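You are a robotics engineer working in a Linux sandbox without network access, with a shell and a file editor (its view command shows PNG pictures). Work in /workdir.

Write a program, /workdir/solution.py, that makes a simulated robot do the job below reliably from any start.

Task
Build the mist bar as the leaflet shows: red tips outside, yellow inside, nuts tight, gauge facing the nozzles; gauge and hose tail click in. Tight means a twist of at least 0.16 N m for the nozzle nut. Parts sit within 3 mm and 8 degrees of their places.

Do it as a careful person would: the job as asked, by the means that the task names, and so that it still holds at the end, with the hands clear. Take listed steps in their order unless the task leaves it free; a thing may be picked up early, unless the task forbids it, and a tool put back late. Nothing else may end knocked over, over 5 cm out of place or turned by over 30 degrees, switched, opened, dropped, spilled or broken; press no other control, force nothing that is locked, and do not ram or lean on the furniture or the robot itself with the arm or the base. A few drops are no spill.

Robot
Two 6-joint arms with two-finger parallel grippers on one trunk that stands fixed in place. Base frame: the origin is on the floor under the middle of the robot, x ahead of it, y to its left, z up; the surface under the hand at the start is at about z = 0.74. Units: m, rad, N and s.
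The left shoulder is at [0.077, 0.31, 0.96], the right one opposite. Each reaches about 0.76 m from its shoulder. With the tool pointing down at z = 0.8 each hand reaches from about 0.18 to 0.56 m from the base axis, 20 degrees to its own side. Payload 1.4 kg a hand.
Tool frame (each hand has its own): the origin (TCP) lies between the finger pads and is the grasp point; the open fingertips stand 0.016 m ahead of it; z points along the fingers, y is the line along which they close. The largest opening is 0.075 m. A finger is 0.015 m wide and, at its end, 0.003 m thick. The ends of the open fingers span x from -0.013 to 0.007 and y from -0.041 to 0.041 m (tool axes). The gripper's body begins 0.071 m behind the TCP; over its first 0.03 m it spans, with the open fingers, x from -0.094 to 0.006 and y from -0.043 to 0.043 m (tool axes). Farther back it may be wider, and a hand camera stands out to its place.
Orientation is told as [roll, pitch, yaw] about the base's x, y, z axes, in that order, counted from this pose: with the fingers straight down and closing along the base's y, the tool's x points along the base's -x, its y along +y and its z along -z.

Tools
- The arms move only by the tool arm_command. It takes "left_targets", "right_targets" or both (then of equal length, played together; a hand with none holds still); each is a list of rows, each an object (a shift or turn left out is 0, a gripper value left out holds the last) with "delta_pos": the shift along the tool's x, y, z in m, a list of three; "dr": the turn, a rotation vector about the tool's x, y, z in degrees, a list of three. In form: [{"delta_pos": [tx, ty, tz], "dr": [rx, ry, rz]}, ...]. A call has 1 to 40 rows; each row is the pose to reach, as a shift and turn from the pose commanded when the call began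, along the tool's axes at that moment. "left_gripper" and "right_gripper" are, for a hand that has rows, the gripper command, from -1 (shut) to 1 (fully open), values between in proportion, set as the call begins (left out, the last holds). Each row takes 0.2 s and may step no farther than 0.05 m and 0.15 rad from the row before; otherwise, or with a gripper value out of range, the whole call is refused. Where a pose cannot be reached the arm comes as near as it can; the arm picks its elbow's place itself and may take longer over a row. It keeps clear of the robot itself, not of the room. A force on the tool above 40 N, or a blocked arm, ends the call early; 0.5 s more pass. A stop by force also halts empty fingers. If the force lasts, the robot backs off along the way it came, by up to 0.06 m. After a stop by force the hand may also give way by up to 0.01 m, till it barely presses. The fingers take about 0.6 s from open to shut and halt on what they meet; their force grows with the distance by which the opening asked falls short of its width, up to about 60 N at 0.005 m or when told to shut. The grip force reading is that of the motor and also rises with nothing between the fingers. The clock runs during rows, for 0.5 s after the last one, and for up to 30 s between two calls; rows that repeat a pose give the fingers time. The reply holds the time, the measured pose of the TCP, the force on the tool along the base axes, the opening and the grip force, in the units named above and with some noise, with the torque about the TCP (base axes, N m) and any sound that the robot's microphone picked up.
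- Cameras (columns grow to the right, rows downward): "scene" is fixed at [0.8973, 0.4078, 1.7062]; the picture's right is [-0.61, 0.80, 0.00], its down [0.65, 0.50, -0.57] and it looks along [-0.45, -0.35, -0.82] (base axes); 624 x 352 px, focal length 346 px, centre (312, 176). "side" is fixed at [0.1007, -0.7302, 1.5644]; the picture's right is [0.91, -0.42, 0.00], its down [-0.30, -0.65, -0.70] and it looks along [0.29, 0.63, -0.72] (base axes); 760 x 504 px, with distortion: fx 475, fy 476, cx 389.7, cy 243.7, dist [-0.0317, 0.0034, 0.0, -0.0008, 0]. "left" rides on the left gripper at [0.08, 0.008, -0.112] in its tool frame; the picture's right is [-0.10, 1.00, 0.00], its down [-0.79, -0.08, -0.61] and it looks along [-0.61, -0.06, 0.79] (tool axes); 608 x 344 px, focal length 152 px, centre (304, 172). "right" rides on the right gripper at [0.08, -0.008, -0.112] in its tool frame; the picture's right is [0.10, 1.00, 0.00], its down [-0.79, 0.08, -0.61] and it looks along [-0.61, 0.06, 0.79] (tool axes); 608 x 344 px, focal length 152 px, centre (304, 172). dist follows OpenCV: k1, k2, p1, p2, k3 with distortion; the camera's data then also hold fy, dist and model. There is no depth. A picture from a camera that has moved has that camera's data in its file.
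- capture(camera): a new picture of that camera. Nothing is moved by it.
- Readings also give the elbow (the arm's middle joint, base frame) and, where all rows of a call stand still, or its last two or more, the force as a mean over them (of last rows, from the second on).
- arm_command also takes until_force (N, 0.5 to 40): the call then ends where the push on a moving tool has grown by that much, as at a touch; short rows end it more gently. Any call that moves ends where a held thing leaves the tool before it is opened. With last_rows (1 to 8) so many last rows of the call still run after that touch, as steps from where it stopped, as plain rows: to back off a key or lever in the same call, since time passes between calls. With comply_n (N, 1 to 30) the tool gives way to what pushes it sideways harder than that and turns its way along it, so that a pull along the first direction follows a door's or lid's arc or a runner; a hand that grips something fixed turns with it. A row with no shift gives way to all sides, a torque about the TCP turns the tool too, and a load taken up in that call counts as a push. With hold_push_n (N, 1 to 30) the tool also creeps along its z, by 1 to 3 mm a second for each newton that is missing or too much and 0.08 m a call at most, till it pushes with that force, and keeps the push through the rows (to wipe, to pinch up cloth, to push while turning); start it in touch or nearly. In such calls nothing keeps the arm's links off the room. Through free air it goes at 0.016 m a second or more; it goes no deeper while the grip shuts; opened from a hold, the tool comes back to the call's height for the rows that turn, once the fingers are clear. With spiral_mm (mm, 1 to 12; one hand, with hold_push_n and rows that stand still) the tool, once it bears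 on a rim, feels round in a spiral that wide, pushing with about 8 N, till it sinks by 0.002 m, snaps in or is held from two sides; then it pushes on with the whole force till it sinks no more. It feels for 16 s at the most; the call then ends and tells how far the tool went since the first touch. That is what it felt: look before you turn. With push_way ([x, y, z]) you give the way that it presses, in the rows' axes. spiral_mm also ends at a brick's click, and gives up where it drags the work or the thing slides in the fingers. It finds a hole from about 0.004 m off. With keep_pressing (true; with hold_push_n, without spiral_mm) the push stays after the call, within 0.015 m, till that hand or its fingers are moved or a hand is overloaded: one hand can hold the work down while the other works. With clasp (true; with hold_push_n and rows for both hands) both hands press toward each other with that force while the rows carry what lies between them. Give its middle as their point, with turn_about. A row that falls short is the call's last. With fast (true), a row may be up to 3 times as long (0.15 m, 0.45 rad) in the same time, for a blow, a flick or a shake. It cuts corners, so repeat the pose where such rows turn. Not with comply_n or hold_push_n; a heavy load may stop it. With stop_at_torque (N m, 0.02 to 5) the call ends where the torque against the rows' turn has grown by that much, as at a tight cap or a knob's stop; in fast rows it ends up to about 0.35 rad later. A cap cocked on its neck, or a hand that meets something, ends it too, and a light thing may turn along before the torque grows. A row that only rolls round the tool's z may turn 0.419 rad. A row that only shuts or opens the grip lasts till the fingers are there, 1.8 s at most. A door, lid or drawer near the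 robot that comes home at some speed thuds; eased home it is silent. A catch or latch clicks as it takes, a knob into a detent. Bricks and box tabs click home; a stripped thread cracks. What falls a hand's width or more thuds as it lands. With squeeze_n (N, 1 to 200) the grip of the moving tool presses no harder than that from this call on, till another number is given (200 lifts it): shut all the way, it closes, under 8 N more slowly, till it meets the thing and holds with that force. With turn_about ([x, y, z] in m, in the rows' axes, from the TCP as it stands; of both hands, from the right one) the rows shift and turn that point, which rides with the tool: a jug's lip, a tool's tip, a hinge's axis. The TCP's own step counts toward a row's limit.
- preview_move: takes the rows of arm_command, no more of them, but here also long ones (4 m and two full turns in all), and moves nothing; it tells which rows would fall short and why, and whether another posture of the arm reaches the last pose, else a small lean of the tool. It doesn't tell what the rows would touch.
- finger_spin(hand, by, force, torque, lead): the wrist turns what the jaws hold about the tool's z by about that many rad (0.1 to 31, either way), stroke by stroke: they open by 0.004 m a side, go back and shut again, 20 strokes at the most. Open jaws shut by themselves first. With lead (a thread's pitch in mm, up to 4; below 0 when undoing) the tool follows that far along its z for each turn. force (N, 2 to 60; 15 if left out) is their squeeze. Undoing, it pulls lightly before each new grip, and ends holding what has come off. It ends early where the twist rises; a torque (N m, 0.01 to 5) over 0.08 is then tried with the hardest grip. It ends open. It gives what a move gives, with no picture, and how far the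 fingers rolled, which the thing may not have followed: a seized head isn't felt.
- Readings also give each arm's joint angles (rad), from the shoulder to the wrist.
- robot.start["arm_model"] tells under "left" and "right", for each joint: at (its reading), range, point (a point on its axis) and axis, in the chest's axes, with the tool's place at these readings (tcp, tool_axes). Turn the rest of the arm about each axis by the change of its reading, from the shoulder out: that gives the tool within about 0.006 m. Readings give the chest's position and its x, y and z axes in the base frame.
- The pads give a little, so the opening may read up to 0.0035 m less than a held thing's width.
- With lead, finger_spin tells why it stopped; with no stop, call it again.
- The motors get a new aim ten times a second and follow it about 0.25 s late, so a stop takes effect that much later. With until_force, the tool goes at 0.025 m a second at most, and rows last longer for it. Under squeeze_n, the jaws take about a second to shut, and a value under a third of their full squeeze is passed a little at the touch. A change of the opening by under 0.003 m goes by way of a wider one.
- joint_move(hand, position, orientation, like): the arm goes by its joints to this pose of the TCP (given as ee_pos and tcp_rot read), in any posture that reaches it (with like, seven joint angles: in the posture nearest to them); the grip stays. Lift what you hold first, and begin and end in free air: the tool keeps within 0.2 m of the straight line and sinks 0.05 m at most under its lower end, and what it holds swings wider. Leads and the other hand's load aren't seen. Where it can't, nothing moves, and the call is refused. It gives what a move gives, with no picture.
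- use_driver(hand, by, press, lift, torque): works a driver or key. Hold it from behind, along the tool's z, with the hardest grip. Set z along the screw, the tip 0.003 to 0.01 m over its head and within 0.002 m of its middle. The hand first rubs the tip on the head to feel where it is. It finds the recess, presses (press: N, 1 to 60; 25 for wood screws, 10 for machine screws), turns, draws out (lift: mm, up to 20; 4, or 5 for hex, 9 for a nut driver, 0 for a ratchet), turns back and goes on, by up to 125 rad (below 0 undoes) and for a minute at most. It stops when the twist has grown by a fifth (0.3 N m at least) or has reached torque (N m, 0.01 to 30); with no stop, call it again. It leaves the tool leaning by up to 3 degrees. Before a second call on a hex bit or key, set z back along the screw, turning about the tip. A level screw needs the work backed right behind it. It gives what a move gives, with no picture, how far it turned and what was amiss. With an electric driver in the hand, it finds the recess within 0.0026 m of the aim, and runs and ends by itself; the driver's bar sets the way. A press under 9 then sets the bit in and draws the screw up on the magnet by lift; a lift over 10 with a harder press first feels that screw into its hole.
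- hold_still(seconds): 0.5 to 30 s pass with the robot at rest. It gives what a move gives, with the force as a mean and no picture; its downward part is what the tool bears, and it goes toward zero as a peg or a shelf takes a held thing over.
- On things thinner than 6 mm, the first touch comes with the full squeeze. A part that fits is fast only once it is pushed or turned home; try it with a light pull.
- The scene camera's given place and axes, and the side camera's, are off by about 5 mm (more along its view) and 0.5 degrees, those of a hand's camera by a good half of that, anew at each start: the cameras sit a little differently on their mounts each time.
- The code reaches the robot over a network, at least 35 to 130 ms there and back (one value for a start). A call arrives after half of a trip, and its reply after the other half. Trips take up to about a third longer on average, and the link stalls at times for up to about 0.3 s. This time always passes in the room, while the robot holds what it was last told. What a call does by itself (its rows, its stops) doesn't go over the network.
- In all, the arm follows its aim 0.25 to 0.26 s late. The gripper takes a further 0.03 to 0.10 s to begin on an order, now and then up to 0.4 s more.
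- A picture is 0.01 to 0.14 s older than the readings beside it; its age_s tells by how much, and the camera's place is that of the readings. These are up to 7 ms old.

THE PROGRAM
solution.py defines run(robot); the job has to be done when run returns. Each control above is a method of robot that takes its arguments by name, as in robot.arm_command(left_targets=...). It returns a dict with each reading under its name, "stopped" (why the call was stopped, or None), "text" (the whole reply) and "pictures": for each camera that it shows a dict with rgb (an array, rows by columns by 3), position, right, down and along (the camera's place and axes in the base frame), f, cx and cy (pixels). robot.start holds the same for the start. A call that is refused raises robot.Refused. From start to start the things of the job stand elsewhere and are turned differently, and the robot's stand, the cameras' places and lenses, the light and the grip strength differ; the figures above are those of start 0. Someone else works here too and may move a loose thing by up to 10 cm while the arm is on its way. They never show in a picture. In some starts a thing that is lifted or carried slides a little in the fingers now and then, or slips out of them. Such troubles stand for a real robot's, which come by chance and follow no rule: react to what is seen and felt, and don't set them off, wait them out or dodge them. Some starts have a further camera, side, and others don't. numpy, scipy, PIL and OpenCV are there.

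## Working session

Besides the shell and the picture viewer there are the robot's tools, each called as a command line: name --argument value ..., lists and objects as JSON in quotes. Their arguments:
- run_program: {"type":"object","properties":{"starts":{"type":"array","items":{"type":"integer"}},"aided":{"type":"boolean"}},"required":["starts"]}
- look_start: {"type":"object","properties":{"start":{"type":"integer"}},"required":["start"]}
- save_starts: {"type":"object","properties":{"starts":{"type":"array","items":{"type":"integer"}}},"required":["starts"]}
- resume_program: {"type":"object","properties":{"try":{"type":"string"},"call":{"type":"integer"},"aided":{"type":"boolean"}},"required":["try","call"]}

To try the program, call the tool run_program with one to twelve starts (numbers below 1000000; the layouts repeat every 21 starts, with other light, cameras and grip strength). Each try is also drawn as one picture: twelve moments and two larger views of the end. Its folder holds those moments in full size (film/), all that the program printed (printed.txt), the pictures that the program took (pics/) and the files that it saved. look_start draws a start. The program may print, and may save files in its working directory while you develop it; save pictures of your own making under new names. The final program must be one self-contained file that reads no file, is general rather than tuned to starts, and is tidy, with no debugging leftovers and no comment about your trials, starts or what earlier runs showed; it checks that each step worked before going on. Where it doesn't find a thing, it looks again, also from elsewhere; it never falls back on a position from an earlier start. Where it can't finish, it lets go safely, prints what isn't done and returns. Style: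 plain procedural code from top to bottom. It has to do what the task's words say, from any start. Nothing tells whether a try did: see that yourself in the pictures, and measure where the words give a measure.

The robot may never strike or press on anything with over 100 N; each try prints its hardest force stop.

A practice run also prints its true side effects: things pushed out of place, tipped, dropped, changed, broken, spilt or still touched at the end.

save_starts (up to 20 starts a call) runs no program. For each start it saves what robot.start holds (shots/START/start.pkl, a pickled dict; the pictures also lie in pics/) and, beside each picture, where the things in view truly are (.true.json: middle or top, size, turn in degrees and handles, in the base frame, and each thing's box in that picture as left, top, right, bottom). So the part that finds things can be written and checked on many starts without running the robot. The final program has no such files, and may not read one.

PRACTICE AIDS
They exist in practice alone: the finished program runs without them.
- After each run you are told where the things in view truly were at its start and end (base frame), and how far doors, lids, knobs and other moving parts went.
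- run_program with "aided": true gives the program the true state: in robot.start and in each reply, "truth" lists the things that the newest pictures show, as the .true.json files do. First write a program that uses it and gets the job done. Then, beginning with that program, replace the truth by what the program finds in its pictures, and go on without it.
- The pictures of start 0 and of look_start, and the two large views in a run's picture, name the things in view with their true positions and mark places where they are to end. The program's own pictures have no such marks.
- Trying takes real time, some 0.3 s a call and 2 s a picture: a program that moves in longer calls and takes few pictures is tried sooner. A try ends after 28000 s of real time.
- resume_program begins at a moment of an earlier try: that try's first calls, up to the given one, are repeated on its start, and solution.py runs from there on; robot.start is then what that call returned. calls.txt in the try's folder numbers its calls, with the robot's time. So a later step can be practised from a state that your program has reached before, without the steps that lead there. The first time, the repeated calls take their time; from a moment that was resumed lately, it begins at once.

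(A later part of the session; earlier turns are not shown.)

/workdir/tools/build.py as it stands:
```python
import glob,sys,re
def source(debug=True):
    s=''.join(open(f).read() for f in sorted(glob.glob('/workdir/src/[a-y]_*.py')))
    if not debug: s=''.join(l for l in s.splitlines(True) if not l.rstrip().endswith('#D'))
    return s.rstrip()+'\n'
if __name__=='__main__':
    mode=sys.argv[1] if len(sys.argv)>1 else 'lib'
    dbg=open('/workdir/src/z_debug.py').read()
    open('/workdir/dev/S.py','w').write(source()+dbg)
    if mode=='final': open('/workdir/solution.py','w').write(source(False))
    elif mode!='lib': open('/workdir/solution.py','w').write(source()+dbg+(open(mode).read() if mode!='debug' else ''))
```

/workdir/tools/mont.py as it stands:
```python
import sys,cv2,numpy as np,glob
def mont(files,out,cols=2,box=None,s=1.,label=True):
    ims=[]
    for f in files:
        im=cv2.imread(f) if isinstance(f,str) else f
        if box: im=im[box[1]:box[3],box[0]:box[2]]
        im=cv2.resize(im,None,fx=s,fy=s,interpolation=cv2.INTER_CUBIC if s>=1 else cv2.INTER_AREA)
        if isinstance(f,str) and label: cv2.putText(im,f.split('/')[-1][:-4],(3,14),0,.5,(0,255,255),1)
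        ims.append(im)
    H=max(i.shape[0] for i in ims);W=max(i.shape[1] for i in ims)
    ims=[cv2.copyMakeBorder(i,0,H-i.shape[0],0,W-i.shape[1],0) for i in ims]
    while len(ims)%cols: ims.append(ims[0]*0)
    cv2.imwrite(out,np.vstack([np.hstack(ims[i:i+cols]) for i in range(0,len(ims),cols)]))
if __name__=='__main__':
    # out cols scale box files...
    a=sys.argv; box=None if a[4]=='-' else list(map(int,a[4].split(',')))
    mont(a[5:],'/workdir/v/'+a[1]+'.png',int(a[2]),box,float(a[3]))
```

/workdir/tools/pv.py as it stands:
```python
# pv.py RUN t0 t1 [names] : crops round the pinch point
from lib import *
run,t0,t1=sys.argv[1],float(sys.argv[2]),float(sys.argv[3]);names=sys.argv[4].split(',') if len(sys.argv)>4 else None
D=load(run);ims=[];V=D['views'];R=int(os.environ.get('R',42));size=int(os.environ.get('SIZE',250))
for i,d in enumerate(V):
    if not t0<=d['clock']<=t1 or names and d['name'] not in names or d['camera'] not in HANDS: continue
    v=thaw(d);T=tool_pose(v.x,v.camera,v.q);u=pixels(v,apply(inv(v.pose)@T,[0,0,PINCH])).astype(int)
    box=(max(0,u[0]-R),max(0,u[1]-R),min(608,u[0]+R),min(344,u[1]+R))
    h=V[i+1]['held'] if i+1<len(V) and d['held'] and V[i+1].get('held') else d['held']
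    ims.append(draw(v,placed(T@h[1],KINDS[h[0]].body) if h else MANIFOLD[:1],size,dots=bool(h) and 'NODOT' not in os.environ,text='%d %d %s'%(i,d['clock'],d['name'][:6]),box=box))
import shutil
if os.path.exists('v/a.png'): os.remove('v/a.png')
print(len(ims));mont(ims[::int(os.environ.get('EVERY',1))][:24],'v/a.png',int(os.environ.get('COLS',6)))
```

```bash
cd /workdir; cat tools/lib.py; ls runs/015_start1; cat runs/015_start1/printed.txt | tail; W=170 tools/g 015_start1 0 9999 "STEP|route|gap|!|NOT|parts|TIGHT|set down|seated"
```

```text
import os; os.environ["OPENBLAS_NUM_THREADS"]="1"
import sys,json,glob,pickle,time; sys.path.insert(0,'/workdir/dev'); sys.path.insert(0,'/workdir/tools')
import S
from S import *
from mont import mont
np.set_printoptions(precision=4,suppress=True,linewidth=190)
NAMES={'nozzle strainer':'strainer','red spray tip':'red tip','yellow spray tip':'yellow tip','nozzle nut':'nut','hose tail':'hose tail','pressure gauge':'gauge'}
HALF={'strainer':.0155,'red tip':.009,'yellow tip':.009,'nut':.011,'hose tail':.028,'gauge':.0395}
def truth(s):
    T={}
    for f in glob.glob(f'/workdir/shots/{s}/pics/*.true.json'):
        for t in json.load(open(f))['things']: T[(t['name'],tuple(t['centre']))]=t
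    return list(T.values())
def start(s): return pickle.load(open(f'/workdir/shots/{s}/start.pkl','rb'))
def draw(view,solids,size=300,pad=10,dots=True,text='',box=None):
    uv=outline(within(view,getattr(view,"bare",view.free)),solids,[])[1];H,W=view.rgb.shape[:2]
    al=pixels(view,apply(inv(view.pose),corners(solids)))
    x0,y0,x1,y1=box or (*np.clip(al.min(0)-pad,0,[W-9,H-9]).astype(int),*np.clip(al.max(0)+pad,9,[W,H]).astype(int))
    s=min(size/(x1-x0),size/(y1-y0))
    im=cv2.resize(view.rgb[y0:y1,x0:x1,::-1],None,fx=s,fy=s,interpolation=cv2.INTER_CUBIC)
    for u in uv if dots else (): cv2.circle(im,tuple((((u-[x0,y0]+.5)*s-.5)*8).round().astype(int).tolist()),8,(255,0,255),-1,cv2.LINE_AA,3)
    cv2.putText(im,text,(3,13),0,.45,(0,255,255),1)
    return im
def thaw(d):
    rgb=cv2.imdecode(d['png'],1);sm=cv2.GaussianBlur(rgb.astype(np.float32),(0,0),.6)
    un=lambda b:np.unpackbits(b)[:rgb.size//3].reshape(rgb.shape[:2]).astype(np.float32)
    v=Record(**{**d,'free':un(d['free']),'bare':un(d['bare'])},rgb=rgb,tones=sm@OPPONENT.T,maps=colour_maps(sm));v.pose=camera_pose(v.x,v);return v
def load(run): return pickle.load(open(f'/workdir/runs/{run}/dbg.pkl','rb'))
def world(s=0):
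    return begin(Record(start=start(s%21)))
def surveyed(run,n=18):
    D=load(run);w=world();V=[thaw(d) for d in D['views'][:n]];q=DBG.quiet;DBG.quiet=True
    for v in V: calibrate(w,v,True)
    for v in V: v.pose=camera_pose(w.x,v)
    DBG.quiet=q;T={(t['name'],tuple(t['centre'])):t for v in V for t in v.truth}.values()
    m=[t for t in T if 'manif' in t['name']][0]
    A=manifold_pose(w.x)@inv(frame([*m['centre'][:2],TABLE])@turn('z',np.radians(m['yaw'])))
    return w,V,[dict(t,c=apply(A,t['centre']),T=A@frame(t['centre'])@turn('z',np.radians(t['yaw']))) for t in T]
cv2.setNumThreads(1)
calls.txt
dbg.pkl
film
film.png
out.txt
pics
printed.txt
solution.py
7 [2, 1, 1, 1, 1, 1, 1, 6, 0, 0, 0, 0, 0, 0]
sim 1589 s, real 2039 s, cpu 278 s, 327 views, 540 calls
 8 STEP 0 strainer call 4
 67 parts 14 h1.3@0.396,-0.113/1 s1.6@0.572,0.260/0 s1.6@0.515,0.242/0 n1.6@0.446,-0.226/1 s1.6@0.485,0.433/0 n1.6@0.373,-0.212/0 n1.5@0.695,-0.248/0 n1.5@0.433,-0.430/0 
 174 parts 14 h1.4@0.397,-0.115/1 s1.7@0.517,0.242/0 s1.6@0.573,0.259/0 n1.6@0.374,-0.213/0 s1.6@0.486,0.434/0 n1.5@0.694,-0.249/0 n1.5@0.447,-0.226/0 s1.5@0.388,0.543/0 
 174 STEP 0 strainer call 69
 174 route strainer left tilt 20 cost 0.0 0.1 
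 214 route strainer left tilt 20 cost 0.0 0.1 
 225 gap 0.0167 3.9 [0.2 0.2 25.6]
 226 gap 0.0156 44.0 [0.2 0.2 25.6]
 245 seated? 0.76 0.81 [0.4 0.1 1. 19.1 -5.9 -0.] TRUE [0.2 -1.1 0.5] tilt 0 yaw -121.0
 245 STEP 1 strainer call 95
 245 route strainer left tilt 20 cost 0.0 0.1 
 255 route strainer left tilt 20 cost 0.0 0.1 
 265 gap 0.0163 5.5 [-0.6 -0.2 27.4]
 266 gap 0.0156 51.0 [-0.6 -0.2 27.4]
 285 seated? 0.74 0.81 [0.1 -0.1 0.6 12.5 -1.3 -0.1] TRUE [0.2 -0.7 0.5] tilt 0 yaw -84.0
 285 STEP 2 strainer call 119
 285 route strainer left tilt 20 cost 0.0 0.2 
 293 route strainer left tilt 20 cost 0.0 0.2 
 303 gap 0.0167 6.1 [-0.3 -0. 27.4]
 305 gap 0.016 51.1 [-0.3 -0. 27.4]
 329 seated? 0.75 0.84 [0.6 -0.2 0.6 14.2 -11.4 -0.1] TRUE [0.3 -0.3 0.5] tilt 0 yaw 99.0
 329 STEP 3 strainer call 147
 329 route strainer left tilt 25 cost 0.0 0.2 
 339 route strainer left tilt 25 cost 0.0 0.2 
 353 gap 0.0163 6.3 [-0.1 0. 26.7]
 354 gap 0.0156 51.5 [-0.1 0. 26.7]
 376 seated? 0.83 0.84 [0.1 0. 0.6 -1.6 -19.4 0.1] TRUE [-0.7 -0.1 0.5] tilt 0 yaw -105.0
 376 STEP 4 red tip call 179
 376 route red tip left tilt 20 cost 0.2 0.2 
 386 route red tip left tilt 15 cost 0.2 0.2 
 397 gap 0.0116 4.7 [-0.3 -0.6 15.4]
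 398 gap 0.0105 46.8 [-0.3 -0.6 15.4]
 448 seated? 0.45 0.68 [0. -0.4 -0.3 16.6 6.7 -0.2] TRUE [0.1 -1. -0.] tilt 0 yaw -85.0
 448 STEP 5 red tip call 228
 448 route red tip left tilt 48 cost 0.3 1.2 
 455 route red tip left tilt 48 cost 0.2 1.2 
 465 gap 0.0109 16.4 [-1.1 0.4 16.3]
 467 gap 0.0105 44.9 [-1.1 0.4 16.3]
 485 seated? 0.42 0.69 [0.1 -0. -0.3 -4.7 13.7 -0.1] TRUE [-0.6 -1.1 -0.] tilt 0 yaw -11.0
 485 STEP 6 yellow tip call 254
 485 route yellow tip left tilt 20 cost 0.0 0.1 
 496 route yellow tip left tilt 20 cost 0.1 0.1 
 506 gap 0.0112 4.3 [-0.2 -0.1 16.3]
 507 gap 0.0102 50.7 [-0.2 -0.1 16.3]
 538 seated? 0.40 0.60 [-0.3 -0.3 -0.9 -7.5 18.1 -0.1] TRUE [0.2 -0.7 -0.] tilt 0 yaw -30.0
 538 STEP 7 yellow tip call 287
 538 route yellow tip left tilt 20 cost 0.1 0.1 
 549 route yellow tip left tilt 20 cost 0.1 0.1 
 558 gap 0.0109 18.4 [-0.2 -0. 16.5]
 560 gap 0.0105 45.1 [-0.2 -0. 16.5]
 765 set down err [-0.7 -0.4 0.] tilt 0 yaw -8.0
 765 STEP 7 yellow tip call 454
 765 route yellow tip left tilt 20 cost 0.0 0.1 
 773 route yellow tip left tilt 20 cost 0.1 0.1 
 783 gap 0.0109 21.3 [-1.5 -0. 15.6]
 784 gap 0.0105 45.9 [-1.5 -0. 15.6]
 952 set down err [13.5 0.1 8.9] tilt 103 yaw -160.0
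 952 STEP 7 yellow tip call 590
 952 route yellow tip left tilt 20 cost 0.0 0.1 
 961 route yellow tip left tilt -60 cost 3.6 8.4 
 978 gap 0.0116 4.3 [0. 5. 15.2]
 980 gap 0.0105 48.6 [0. 5. 15.2]
1133 ! left None {'heard': 'thud'} [0.7, 0.4, 0.7]
1194 parts 6 h1.2@0.398,-0.113/1 n1.6@0.447,-0.227/0 n1.5@0.375,-0.213/0 n1.5@0.696,-0.249/0 n1.4@0.434,-0.430/1 g1.2@0.648,0.421/0
1256 parts 6 h1.5@0.397,-0.114/0 n1.6@0.447,-0.227/0 n1.5@0.375,-0.213/0 n1.4@0.435,-0.430/1 n1.4@0.695,-0.249/94 g1.3@0.648,0.421/0
1256 STEP 7 yellow tip call 769
1344 parts 6 h1.3@0.398,-0.114/1 n1.6@0.447,-0.227/0 n1.6@0.375,-0.214/0 n1.5@0.696,-0.249/0 n1.5@0.434,-0.431/0 g1.2@0.648,0.420/1
1405 parts 6 h1.4@0.397,-0.113/0 n1.6@0.375,-0.214/0 n1.5@0.448,-0.227/0 n1.5@0.695,-0.249/0 n1.5@0.434,-0.431/0 g1.2@0.649,0.420/0
1405 STEP 7 yellow tip call 818
1494 parts 6 h1.3@0.398,-0.114/1 n1.6@0.448,-0.227/1 n1.6@0.375,-0.213/0 n1.4@0.697,-0.249/0 n1.4@0.435,-0.431/0 g1.2@0.648,0.420/0
1553 parts 6 h1.3@0.397,-0.114/1 n1.6@0.375,-0.213/0 n1.6@0.448,-0.227/0 n1.5@0.694,-0.249/87 n1.4@0.435,-0.431/0 g1.2@0.649,0.420/0
```

View /workdir/start0/pics/000_side.png

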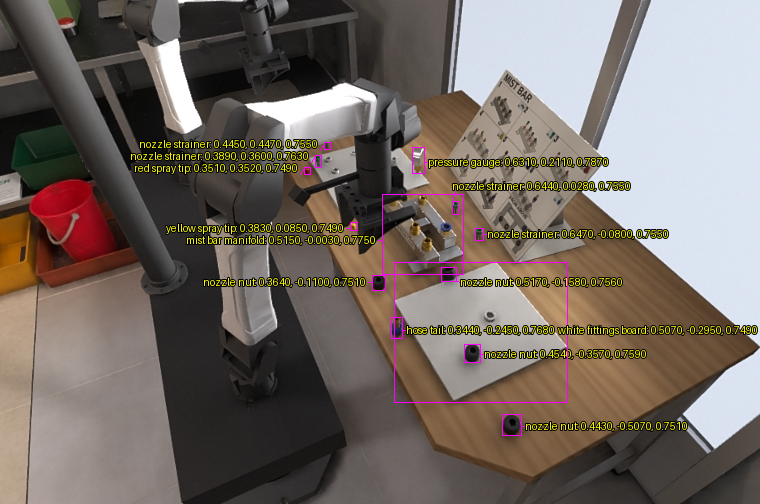

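```bash
cd /workdir; W=130 tools/g 015_start1 398 640 "dip|foot|held" | sed 's/ yaw.*//' | head -90
```

```text
 404 held 0.44 0.42 0.65 [-0.9 0. -0.5 -0.1] [-1.4 -0. -0.7 22.8] 0.0105 err [-1.4 -0.3 0.7] tilt 1
 407 held 0.35 0.38 0.64 [-0.3 0.1 -0.2 -0.] [-0.7 0.1 -0.7 5.4] 0.0105 err [-1.6 -0.1 0.3] tilt 0
 407 dip 0 aim [0. -0.] foot [-1.4 1.3 5.1] TRUE [-0.9 -0.1 5.] tilt 0
 410 held 0.36 0.37 0.65 [-0.2 0.1 -0.2 0.5] [-0.6 0.2 -0.6 61.1] 0.0105 err [-1.6 -0.3 0.2] tilt 1
 410 dip 1 aim [0. -0.] foot [-0.5 -1.1 7.2] TRUE [1. 1. 7.] tilt 1
 416 held 0.37 0.38 0.67 [-0.3 0.1 -0.3 0.5] [-0.8 0.1 -0.7 54.5] 0.0105 err [-1.7 0.6 -0.8] tilt 1
 416 foot [0.5 -1.6 3.8] in 0.00 TRUE [2. 2.1 4.] tilt 1
 418 held 0.38 0.40 0.65 [-0.3 0. -0.2 0.6] [-0.8 0.1 -0.6 20.4] 0.0105 err [-1.7 -0. 0.8] tilt 1
 418 dip 2 aim [-0. 0.1] foot [0.3 0. 7.3] TRUE [-0. 1.9 7.] tilt 1
 424 held 0.39 0.37 0.67 [-0.3 0.1 -0.2 0.3] [-1.1 0.1 -0.7 59.5] 0.0105 err [-1.6 1.1 -1.] tilt 1
 424 foot [1.5 -0.3 3.8] in 0.00 TRUE [0.9 3. 4.] tilt 1
 427 held 0.39 0.39 0.65 [-0.4 0. -0.3 0.1] [-1. 0.1 -0.6 7.6] 0.0105 err [-2. 0.3 0.4] tilt 0
 427 dip 3 aim [-0.3 0.1] foot [0. 0.5 7.3] TRUE [-0.1 2. 7.] tilt 0
 432 held 0.37 0.35 0.66 [-0.3 0. -0.2 0.5] [-1. -0. -0.8 37.4] 0.0105 err [-1.8 0.4 -0.8] tilt 1
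 432 foot [2.4 -1.1 3.6] in 0.00 TRUE [0.8 4.1 4.] tilt 1
 435 held 0.38 0.38 0.65 [-0.4 0.1 -0.2 0.3] [-1.2 0.1 -0.9 29.3] 0.0105 err [-1.6 0.2 0.3] tilt 1
 435 dip 4 aim [-0.3 0.1] foot [1.6 -0.7 9.1] TRUE [0.9 3. 9.] tilt 1
 438 held 0.37 0.38 0.65 [-0.3 0. -0.2 0.3] [-0.9 0.1 -0.6 41.1] 0.0105 err [-1.8 0.6 0.] tilt 1
 438 dip 5 aim [-0.3 0.1] foot [0.4 -0.4 8.] TRUE [0.9 2. 8.] tilt 1
 443 held 0.43 0.43 0.60 [-0.6 0.1 -0.4 -0.4] [-0.7 0.1 -0.8 -8.] 0.0105 err [-1.5 0.5 -0.5] tilt 0
 443 foot [-1.3 0.2 0.2] in 0.74 TRUE [0.1 -0. -0.] tilt 0
 472 held 0.43 0.42 0.68 [0.7 0. 0.3 1.6] [1.1 0. -0. 41.4] 0.0105 err [1.8 -1.5 -0.2] tilt 0
 475 held 0.38 0.37 0.67 [0.6 -0. 0.3 2.1] [0.9 -0. -0. 63.2] 0.0105 err [1. -2.2 -0.2] tilt 0
 475 dip 0 aim [-0. -0.] foot [0.2 1. 7.9] TRUE [-2.6 -1.2 8.] tilt 0
 481 held 0.37 0.32 0.65 [0.4 0. 0.2 1.7] [1.1 0.1 -0.1 57.9] 0.0105 err [1.3 -1.3 -1.4] tilt 1
 481 foot [1. -0.7 0.4] in 0.67 TRUE [-0.6 -1. -0.] tilt 1
 514 held 0.30 0.35 0.56 [-1.1 -0.1 -0.7 -0.3] [-1.4 -0.1 -1.3 -5.3] 0.0102 err [-0.3 -0.1 0.5] tilt 0
 517 held 0.42 0.48 0.65 [-1. -0.1 -0.6 -0.2] [-1.6 0.1 -0.9 61.5] 0.0102 err [-1.2 0. 0.6] tilt 0
 517 dip 0 aim [0. -0.] foot [0.8 0.2 8.7] TRUE [0. 2.3 8.] tilt 0
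 522 held 0.39 0.49 0.66 [-0.5 0. -0.3 -0.5] [-1.8 -0. -1. 93.3] 0.0105 err [-1.1 -0.4 -0.7] tilt 0
 522 foot [-1.1 0.8 0.1] in 0.60 TRUE [-0.8 0.2 -0.] tilt 0
 526 held 0.39 0.52 0.67 [-0.6 -0.1 -0.4 -0.8] [-1.7 -0.1 -1.1 108.2] 0.0105 err [-1. -0. -0.3] tilt 5
 526 dip 1 aim [-0.6 0.4] foot [-1.9 -0. 5.9] TRUE [0.2 -0.7 6.] tilt 5
 528 held 0.38 0.53 0.65 [-1. -0.3 -0.7 1.1] [-1.6 -0.1 -1.1 123.4] 0.0105 err [-0.7 0.7 -0.1] tilt 6
 528 dip 2 aim [-0.6 0.4] foot [-1.4 0.5 6.8] TRUE [0.2 -0.7 7.] tilt 6
 534 held 0.40 0.45 0.66 [-0.5 -0.2 -0.3 -0.5] [-1.9 0.1 -1.1 86.5] 0.0105 err [-1.1 -0. -2.4] tilt 6
 534 foot [-1.5 0.1 -0.5] in 0.70 TRUE [-0.7 -1.8 1.] tilt 6
 566 held 0.39 0.39 0.61 [-0.7 0.2 -0.4 -1.4] [-1.5 0.2 -1.4 53.5] 0.0105 err [-1.1 -0.7 0.5] tilt 1
 569 held 0.50 0.60 0.69 [-0.3 0.2 -0.1 -1.7] [-1.9 0.1 -1.2 122.8] 0.0105 err [-1.6 -0.5 1.7] tilt 1
 569 dip 0 aim [0. -0.] foot [-1.9 2.5 6.3] TRUE [-1.8 0.5 5.] tilt 1
 572 held 0.47 0.52 0.69 [-0.4 0.1 -0.2 -1.5] [-1.8 -0. -1.1 133.3] 0.0105 err [-1.1 0.3 -0.9] tilt 7
 572 dip 1 aim [0. -0.] foot [1.7 -1. 5.2] TRUE [1.2 1.7 6.] tilt 7
 574 held 0.41 0.47 0.62 [-0.6 0.2 -0.3 -1.8] [-1.4 -0. -1.3 69.6] 0.0105 err [-1.8 0.6 -0.3] tilt 0
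 574 dip 2 aim [0. -0.] foot [0.9 -0.5 10.7] TRUE [1.1 2.7 11.] tilt 0
 580 held 0.45 0.55 0.72 [-0.4 0.1 -0.2 -0.3] [-1.6 -0.1 -1.1 108.4] 0.0105 err [-1.2 0.6 0.1] tilt 0
 580 foot [-0.1 -0.2 4.7] in 0.00 TRUE [1.2 1.7 4.] tilt 0
 583 held 0.46 0.53 0.68 [-0.4 0. -0.2 -1.3] [-1.7 -0. -1.1 115.] 0.0105 err [-1.8 -0.3 1.2] tilt 5
 583 dip 3 aim [-0.5 0.5] foot [-1.3 1.9 6.1] TRUE [-1.8 0.6 5.] tilt 5
 586 held 0.35 0.46 0.61 [-0.5 0.2 -0.3 -1.1] [-2.1 0.2 -1.1 90.7] 0.0105 err [-1. 0.7 0.7] tilt 7
 586 dip 4 aim [-0.5 0.5] foot [1.2 -0.3 10.7] TRUE [1.2 1.7 10.] tilt 7
 589 held 0.41 0.51 0.67 [-0.5 -0. -0.3 -0.4] [-1.8 -0.1 -1.1 107.8] 0.0105 err [-1.3 0.2 1.2] tilt 5
 589 dip 5 aim [-0.5 0.5] foot [-1.4 -0.9 8.1] TRUE [1.3 -0.3 7.] tilt 5
 591 held 0.48 0.55 0.67 [-0.4 -0.3 -0.2 -1.4] [-1.9 -0.1 -1.1 113.] 0.0105 err [-1.3 1. 1.] tilt 6
 591 dip 6 aim [-0.5 0.5] foot [-2. 1.8 3.6] TRUE [-0.7 -0.4 3.] tilt 6
 594 held 0.45 0.53 0.65 [-0.4 0.1 -0.2 -1.3] [-1.8 -0.1 -1.2 123.7] 0.0105 err [-1.7 1. 0.5] tilt 6
 594 dip 7 aim [-0.5 0.5] foot [0.1 -0.1 7.4] TRUE [1.2 1.7 7.] tilt 6
 600 held 0.50 0.54 0.69 [-0.3 0. -0.2 -1.4] [-1.9 -0.1 -1.1 119.3] 0.0105 err [-1.4 0.6 -2.2] tilt 6
 600 foot [1.6 -1.5 3.1] in 0.00 TRUE [1.2 1.7 4.] tilt 6
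 603 held 0.41 0.59 0.68 [-0.3 -0. -0.2 -1.] [-1.8 -0.1 -1.2 119.] 0.0105 err [-1.6 0.4 1.1] tilt 1
 603 dip 8 aim [-0.4 0.5] foot [-0.9 2. 6.9] TRUE [-0.8 1.6 6.] tilt 1
 606 held 0.44 0.52 0.65 [-0.2 0.1 -0.1 -1.6] [-1.8 -0.1 -1.2 141.3] 0.0105 err [-2.2 0.8 0.7] tilt 6
 606 dip 9 aim [-0.4 0.5] foot [-0.5 -0.3 6.4] TRUE [1.2 1.7 6.] tilt 6
 611 held 0.47 0.53 0.66 [-0.4 -0.2 -0.2 -1.3] [-2. -0. -1.2 107.2] 0.0105 err [-1.8 1.2 -0.7] tilt 6
 611 foot [-1.9 0.7 1.6] in 0.19 TRUE [0.3 -0.3 1.] tilt 6
 614 held 0.42 0.50 0.65 [-0.5 0.2 -0.2 -1.2] [-1.9 0.1 -1.1 112.8] 0.0105 err [-1.1 0.1 1.1] tilt 6
 614 dip 10 aim [0.5 -0.2] foot [0.7 -1. 7.8] TRUE [1.2 1.7 7.] tilt 6
 620 held 0.48 0.55 0.65 [-0.4 0.1 -0.2 -1.6] [-2. 0. -1.1 123.2] 0.0105 err [-1.9 1.3 -0.5] tilt 7
 620 foot [2.2 -2.2 4.5] in 0.00 TRUE [3.1 3.9 4.] tilt 7
 623 held 0.46 0.55 0.66 [-0.4 0.2 -0.2 -1.4] [-1.8 -0. -1.3 135.8] 0.0105 err [-1.6 0.6 1.] tilt 7
 623 dip 11 aim [0.5 -0.2] foot [-0. -0.3 7.] TRUE [1.2 1.7 6.] tilt 7
 628 held 0.45 0.51 0.67 [-0.3 -0.1 -0.1 -1.1] [-1.9 -0. -1.1 121.6] 0.0105 err [-1.8 1. -2.1] tilt 7
 628 foot [-0.9 -0.2 0.2] in 0.51 TRUE [0.3 -0.3 1.] tilt 7
 632 held 0.45 0.55 0.65 [-0.4 0.1 -0.2 -0.5] [-1.7 -0.1 -1.2 113.1] 0.0105 err [-1.8 0.1 1.7] tilt 1
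 632 dip 12 aim [-0.3 0.1] foot [-0.2 0.6 8.5] TRUE [0.1 2.7 7.] tilt 1
 637 held 0.47 0.58 0.69 [-0.4 0.1 -0.2 -0.9] [-1.7 -0.1 -1.3 135.3] 0.0105 err [-2.3 1.2 0.1] tilt 0
 637 foot [0.6 0. 5.] in 0.00 TRUE [1.1 3.7 4.] tilt 0
 640 held 0.50 0.56 0.69 [-0.4 0. -0.2 -1.4] [-1.9 -0.1 -1.2 127.2] 0.0105 err [-1.6 0.7 0.] tilt 7
 640 dip 13 aim [-0.8 0.5] foot [-0.1 -0. 3.2] TRUE [0.2 0.7 3.] tilt 7
```

```bash
cd /workdir; grep -l spiral runs/*/solution.py dev/*.py; python tools/build.py; cd /workdir; PYTHONPATH=tools NODOT=1 R=24 python tools/pv.py 015_start1 565 615 regard
```

```text
runs/007_start0/solution.py
runs/007_start1/solution.py
runs/007_start3/solution.pyTraceback (most recent call last):
  File "/workdir/tools/pv.py", line 2, in <module>
    from lib import *
  File "/workdir/tools/lib.py", line 3, in <module>
    import S
  File "/workdir/dev/S.py", line 12, in <module>
    import cv2
ModuleNotFoundError: No module named 'cv2'
```

View /workdir/v/a.png

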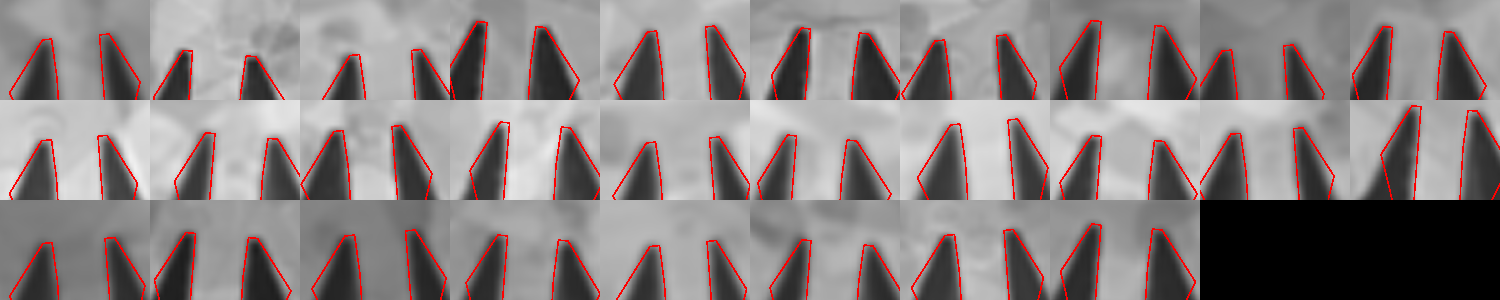

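```bash
cd /workdir; rm -f v/a.png; NODOT=1 R=24 python tools/pv.py 015_start1 565 615 regard; grep -n -B8 -A8 spiral runs/007_start0/solution.py | head -60; grep -i -A2 spiral runs/007_start*/printed.txt | cut -c1-400 | head -30
```

```text
15
10-            x.J(h,[*p[:2],.88],R)
11-            for d in offs:
12-                q=p+np.array([*d,0])*1e-3
13-                x.L(h,q+[0,0,.012],R);x.L(h,q+[0,0,.004],step=.004);e=x.fine(h);a=x.true(name,n);t=x.r['clock'];x.cap(h,'over')
14-                if mode=='own':
15-                    e2=x.L(h,q-[0,0,depth],step=.003,learn=False);b=x.true(name,n);e2=x.wiggle(h,q-[0,0,depth],.004)
16-                    P(name,d,e,a,'->',b,e2,x.true(name,n),x.FT(h)[0])
17-                else:
18:                    x.raw(h,[x.cmd[h]]*2,hold_push_n=4,spiral_mm=5,push_way=(x.cmd[h][1].T@[0,0,-1]).tolist())
19-                    P(name,d,e,a,'->',x.true(name,n),x.FT(h)[0],round(x.r['clock']-t,1));x.resync(h)
20-            x.cap(h,'in')
21-        def rel(h,name,n):
22-            x.G(h,.04);x.L(h,[*x.T[h][0][:2],.88]);P('released',x.true(name,n));x.cap(h,'done')
23-        if abs(c[1])<.01:
24-            h='right';p=apply(M,[.058,-.021,.04]);R=ori(0,20)
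25-            x.J(h,[*p[:2],.88],ori(90,0,0)if 0 else rz(0)@ry(-.3)@ori(90,0),.075);x.L(h,p+[0,0,.0],n=2);P(x.G(h,0,6));x.cap(h,'bar')
26-            for i in range(1,6):
27-                e=x.L(h,p+[0,0,.012*i],learn=False);P('lift',e,x.FT(h),x.true('manifold'))
28-            x.L(h,p,learn=False);x.G(h,.075);x.L(h,[*p[:2],.88]);return
29:        mode='own' if c[1]>.07 else 'spiral';n=N[3] if mode=='own' else N[2];R=ori(-30,25)
30-        off=x.pick(h,'strainer',[.437,.27],R,.0135,sq=35)
31-        trial(h,R,'strainer',off,n,.0155,[(0,3),(0,-3),(3,0),(-3,0),(2,2),(0,0)],.008,mode);rel(h,'strainer',n)
32-        off=x.pick(h,'red',[.40,.2],R,.006,sq=35)
33-        trial(h,R,'red',off,n,.009+.007,[(0,3),(0,-3),(3,0),(-3,0),(0,0)],.006,mode);rel(h,'red',n)
34-        x.J(h,[.3,.4,.95],ori(20,10));h='right';R=ori(30,25)
35-        off=x.pick(h,'nut',[.38,-.23],R,.003,sq=35,w=.05)
36-        trial(h,R,'nut',off,n,.011+.022,[(0,0)],.028,'own');p=x.T[h][0];x.G(h,.04);P('nut',x.true('nut',n))
37-        for k in range(12):
```

View /workdir/v/a.png

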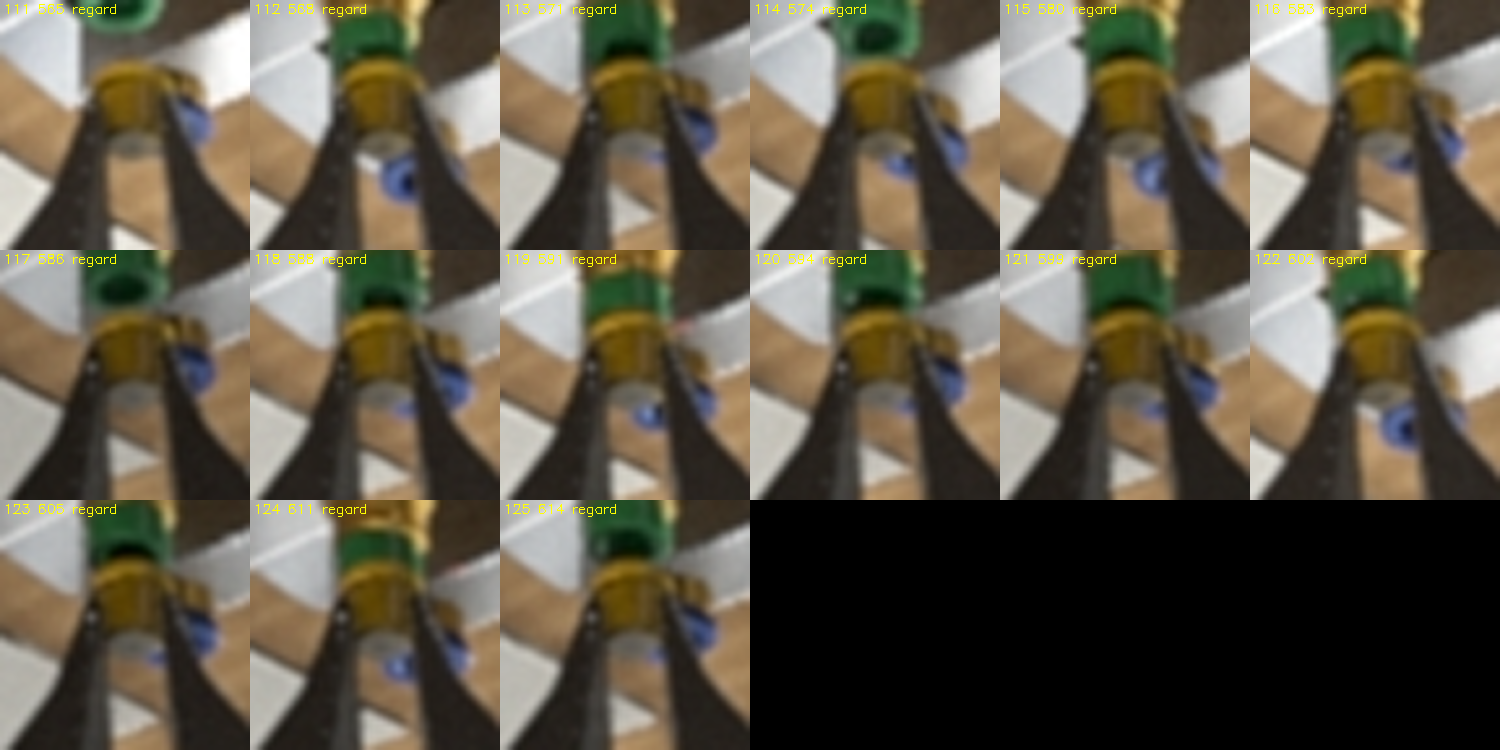

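```bash
cd /workdir; for r in 007_start1 007_start3; do cut -c1-220 runs/$r/printed.txt | head -22; echo; done; grep -n -A10 "def wiggle" runs/007_start1/solution.py dev/*.py | head -24
```

```text
dev/x1.py:65:    def wiggle(s,h,p,rad,turns=2,**kw):
dev/x1.py-66-        R=s.T[h][1];Q=[];q=s.tq(h,p,R);Jm=np.array([(fk(h,q+np.eye(6)[j]*1e-4)[0]-fk(h,q)[0])[:2]*1e4 for j in(3,4)]).T;n=8*turns
dev/x1.py-67-        for i in range(1,n+1):
dev/x1.py-68-            t=q.copy();t[3:5]+=np.linalg.solve(Jm,rad*(.3+.7*i/n)*np.array([np.cos(i*np.pi/4),np.sin(i*np.pi/4)]));Q.append(t)
dev/x1.py-69-        s.track(h,Q+[q],learn=False,**kw);s.T[h]=(p,R);return ((s.tcp(h)[0]-p)*1e3).round(1)
dev/x1.py-70-    def resync(s,h):
dev/x1.py-71-        p,rpy=s.r[h+'_ee_pos'],s.r[h+'_tcp_rot'];c=pose(s.r,h)
dev/x1.py-72-        s.r=s.robot.joint_move(hand=h,position=p,orientation=rpy,like=s.r[h+'_joint angles']);s.cmd[h]=c;s.T[h]=s.tcp(h)
dev/x1.py-73-        if s.extra() or s.r['stopped']: P('resync',s.extra(),s.r['stopped'])
dev/x1.py-74-    def G(s,h,w,rows=3,**kw):
dev/x1.py-75-        s.raw(h,[s.cmd[h]]*rows,w,**kw);return s.r[h+'_finger_gap'],s.r[h+'_finger_force']
```

```bash
cd /workdir; W=130 tools/g 015_start1 1090 1140 "dip|foot|held|!|push" | sed 's/ yaw.*//' | tail -24; echo; W=140 tools/g 015_start15 300 9999 "STEP|route|gap|!|NOT|parts|TIGHT|set down|seated|locate" | head -30
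```

```text
1097 push 2 [0.3 -0.2 -3.1] 
1098 push 3 [-0.2 -0.8 -0.8] 
1099 push 4 [0.2 0.5 -0.9] 
1099 held 0.46 0.56 0.63 [-0.8 0.2 -0.5 0.5] [-1.4 0.2 -0.5 63.8] 0.0105 err [-0.5 -0.2 -2.1] tilt 7
1099 foot [-0.4 0.5 0.7] in 0.30 TRUE [-0.6 -0.3 1.] tilt 7
1102 held 0.60 0.66 0.67 [-0.8 0.2 -0.5 0.7] [-1.4 0.3 -0.4 72.3] 0.0105 err [-0.2 -1. 1.1] tilt 5
1102 dip 24 aim [0.4 0.5] foot [-2.2 1.3 5.] TRUE [-2.6 -1.4 4.] tilt 5
1105 held 0.53 0.64 0.65 [-0.9 0. -0.6 -0.4] [-1.3 0. -0.7 47.4] 0.0105 err [-0.9 -0.5 1.3] tilt 8
1105 dip 25 aim [0.4 0.5] foot [0.9 2.8 5.8] TRUE [-2.8 1.6 5.] tilt 8
1108 held 0.58 0.63 0.67 [-0.9 0.1 -0.6 -1.2] [-1.3 0.2 -0.8 20.] 0.0105 err [-0.5 -0.7 0.3] tilt 6
1108 dip 26 aim [0.4 0.5] foot [0.8 -2.4 8.2] TRUE [1.2 1.8 8.] tilt 6
1110 held 0.51 0.63 0.62 [-0.9 0.1 -0.6 -0.5] [-1.4 0.1 -0.7 35.4] 0.0105 err [-1.1 -1.3 0.4] tilt 8
1110 dip 27 aim [0.4 0.5] foot [1. 1.6 6.2] TRUE [-2.8 1.6 6.] tilt 8
1113 push 2 [-0.1 0.6 -1.8] 
1114 push 3 [0.1 -0.2 -0.5] 
1116 push 4 [0.3 0.1 -1.] 
1116 held 0.52 0.53 0.54 [-1. 0.1 -0.6 -1.2] [-1.4 -0. -0.8 -15.7] 0.0105 err [-1. -0.6 -1.6] tilt 9
1116 foot [1.1 1.3 3.3] in 0.00 TRUE [-1.8 1.6 3.] tilt 9
1119 held 0.54 0.61 0.61 [-0.9 0. -0.6 -0.7] [-1.3 0.1 -0.7 27.] 0.0105 err [-0.7 -0.7 0.5] tilt 8
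1119 dip 28 aim [0.2 0.3] foot [1.1 -0.8 9.4] TRUE [0.2 1.8 9.] tilt 8
1121 held 0.57 0.60 0.65 [-0.9 0. -0.6 -0.6] [-1.4 0.1 -0.7 47.2] 0.0105 err [-0.7 -1. 0.9] tilt 7
1121 dip 29 aim [0.2 0.3] foot [-1.2 -0.4 6.7] TRUE [-0.6 -0.3 6.] tilt 7
1130 held 0.26 0.40 0.11 [-0.3 -0. -0.2 0.5] [-1.6 -0. -0.8 157.2] 0.0105 err [-0.3 0.3 -0.2] tilt 97
1133 ! left None {'heard': 'thud'} [0.7, 0.4, 0.7]

 317 seated? 0.83 0.86 [0. 0. 0.3 11.4 -0.6 -0.] TRUE [0.2 -1.2 0.5] tilt 0 yaw -107.0
 317 STEP 3 strainer call 147
 317 route strainer right tilt 58 cost 2.4 4.0 
 334 locate strainer 1.37 0.54 0.84 1 err [5.5 -0.6 2.9] tilt 0 yaw -155.0
 334 route strainer right tilt 56 cost 3.2 4.6 
 339 gap 0.0329 0.0 [-4. -4.8 30.4]
 339 gap 0.0329 0.0 [-4. -4.8 30.4]
 342 STEP 3 strainer call 156
 342 route strainer right tilt 58 cost 4.3 5.9 
 349 locate strainer 0.54 0.25 0.30 1 err [-4.8 -1.8 -2.5] tilt 0 yaw -155.0
 352 locate strainer 0.68 0.30 0.45 27 err [-4.3 -2.1 1.4] tilt 0 yaw -155.0
 355 locate strainer 0.98 0.37 0.62 2 err [-0.3 -0.4 2.8] tilt 0 yaw -155.0
 355 route strainer right tilt 58 cost 3.7 5.2 
 355 TIGHT way right -0.0006 -0.0026
 360 gap 0.0329 0.1 [-0.7 -0.8 48.4]
 360 gap 0.0329 0.1 [-0.7 -0.8 48.4]
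 362 STEP 3 strainer call 168
 362 route strainer left tilt 56 cost 2.8 4.3 
 378 locate strainer 1.68 0.77 0.91 1 err [-0.6 -0.2 2.1] tilt 0 yaw -155.0
 378 route strainer left tilt 58 cost 3.4 5.1 
 384 gap 0.0318 0.1 [-0.7 0.8 43.3]
 384 gap 0.0318 0.1 [-0.7 0.8 43.3]
 386 STEP 3 strainer call 177
 386 route strainer left tilt 56 cost 5.0 6.5 
 396 locate strainer 1.66 0.76 0.91 0 err [0. -0. 2.6] tilt 0 yaw -155.0
 396 route strainer left tilt 56 cost 4.5 6.0 
 404 gap 0.0318 0.1 [-2.4 2.9 31.4]
 404 gap 0.0318 0.1 [-2.4 2.9 31.4]
 407 STEP 3 strainer call 185
 407 route strainer right tilt 58 cost 5.8 7.4 
```

```bash
cd /workdir; W=120 tools/g 015_start3 170 9999 "STEP|gap|!|NOT|parts|TIGHT|set down|seated" | grep -v "gap.* [0-9]\.[0-9] \[" | head -80
```

```text
 178 parts 14 h1.3@0.478,-0.405/1 n1.7@0.514,-0.142/0 n1.7@0.555,-0.276/1 s1.6@0.437,0.273/0 s1.6@0.621,0.112/0 s1.6@0.3
 178 STEP 0 strainer call 69
 229 gap 0.0156 49.1 [-0.2 0. 27.2]
 247 seated? 0.69 0.85 [-0.3 0. 1.1 30.9 -14.7 0.] TRUE [0.2 -0.7 0.5] tilt 0 yaw 155.0
 247 STEP 1 strainer call 95
 267 gap 0.0156 49.1 [-0.2 -0. 26.9]
 286 seated? 0.75 0.83 [-0.1 -0. 0.4 16.8 -8.6 0.] TRUE [0.1 -1.2 0.5] tilt 0 yaw -134.0
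 286 STEP 2 strainer call 119
 307 gap 0.0159 54.9 [-0.6 0.1 27.1]
 353 seated? 0.74 0.83 [0. 0.2 1.1 27.2 -13.1 0.] TRUE [0.1 -0.8 0.5] tilt 0 yaw -26.0
 353 STEP 3 strainer call 161
 370 STEP 3 strainer call 171
 391 gap 0.0156 55.1 [-0.4 0.1 25.5]
 421 seated? 0.74 0.82 [-0.1 0.1 0.8 20.3 -14.3 0.1] TRUE [0.2 -1.4 0.5] tilt 0 yaw 39.0
 421 STEP 4 red tip call 207
 454 gap 0.0105 55.5 [-1.5 -0.9 15.8]
 602 set down err [-1.1 2.3 2.4] tilt 0 yaw -17.0
 602 STEP 4 red tip call 331
 623 gap 0.0102 54.8 [0.8 0.5 17.]
 642 seated? 0.47 0.63 [-0.4 -0.4 -1. 23.6 11.6 -0.1] TRUE [0.1 -0.6 -0.] tilt 0 yaw -62.0
 642 STEP 5 red tip call 357
 674 gap 0.0105 55.1 [1.5 1.8 16.1]
 838 set down err [-2.8 -0.7 -0.2] tilt 0 yaw 18.0
 838 STEP 5 red tip call 494
 865 gap 0.0105 50.7 [-0.1 -0.1 15.9]
1046 set down err [-2.3 0.4 1.] tilt 0 yaw 18.0
1046 STEP 5 red tip call 648
1067 gap 0.0105 49.5 [0.2 0.3 15.8]
1087 seated? 0.51 0.72 [0.6 0.3 -1. -6.4 10.3 -0.1] TRUE [1.2 -0.2 -0.] tilt 0 yaw 2.0
1087 STEP 6 yellow tip call 674
1114 gap 0.0102 55.1 [0.4 0.5 16.]
1318 set down err [-1.5 0.7 0.9] tilt 0 yaw 174.0
1318 STEP 6 yellow tip call 836
1340 gap 0.0105 55.4 [-0.4 -0.5 15.]
1563 set down err [-0.8 1. 0.8] tilt 0 yaw 179.0
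1563 STEP 6 yellow tip call 1015
1585 gap 0.0105 51.9 [-0.2 -0.2 15.9]
1795 set down err [2.9 1.4 1.3] tilt 0 yaw 179.0
1795 STEP 6 yellow tip call 1183
1814 gap 0.0108 19.0 [1. -1.2 16.7]
1816 gap 0.0105 48.7 [1. -1.2 16.7]
1838 seated? 0.55 0.70 [-0.4 -0.2 -0.4 14.3 5.5 -0.] TRUE [1.1 -0.2 -0.] tilt 0 yaw -156.0
1838 STEP 7 yellow tip call 1209
1870 gap 0.0105 53.4 [-0. 4.4 15.2]
2107 set down err [-4.5 -1.2 0.1] tilt 103 yaw -88.0
2107 STEP 7 yellow tip call 1397
2141 gap 0.0105 51.0 [-0. 3.9 14.8]
2324 parts 6 h1.3@0.478,-0.404/0 n1.8@0.514,-0.142/0 n1.7@0.555,-0.276/1 n1.3@0.403,-0.343/0 n1.2@0.362,-0.255/0 g1.0@0.
2386 parts 7 h1.3@0.478,-0.404/0 n1.7@0.555,-0.276/1 n1.7@0.514,-0.142/0 g1.4@0.635,0.295/1 n1.3@0.404,-0.343/0 n1.2@0.3
2386 STEP 7 yellow tip call 1542
2483 parts 6 h1.3@0.479,-0.404/1 n1.8@0.515,-0.142/1 n1.7@0.556,-0.276/1 n1.5@0.406,-0.345/0 n1.4@0.361,-0.256/0 g1.0@0.
2549 parts 6 h1.3@0.479,-0.404/1 n1.7@0.515,-0.142/1 n1.7@0.556,-0.276/1 n1.5@0.406,-0.344/0 n1.4@0.360,-0.256/0 g1.4@0.
2549 STEP 7 yellow tip call 1597
2638 parts 6 h1.3@0.479,-0.404/1 n1.8@0.515,-0.142/1 n1.7@0.556,-0.276/1 n1.5@0.405,-0.344/0 n1.5@0.363,-0.257/0 g1.1@0.
2701 parts 7 h1.3@0.479,-0.404/1 n1.7@0.556,-0.276/1 n1.7@0.515,-0.142/1 n1.5@0.406,-0.345/0 n1.5@0.363,-0.257/0 g1.3@0.
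2701 STEP 7 yellow tip call 1646
2806 parts 6 h1.3@0.480,-0.405/1 n1.8@0.516,-0.142/1 n1.7@0.557,-0.276/1 n1.3@0.407,-0.342/0 n1.3@0.363,-0.255/0 g1.1@0.
2875 parts 6 h1.3@0.480,-0.404/1 n1.7@0.516,-0.142/1 n1.7@0.557,-0.276/1 n1.4@0.362,-0.256/0 g1.3@0.637,0.296/1 n1.3@0.4
```

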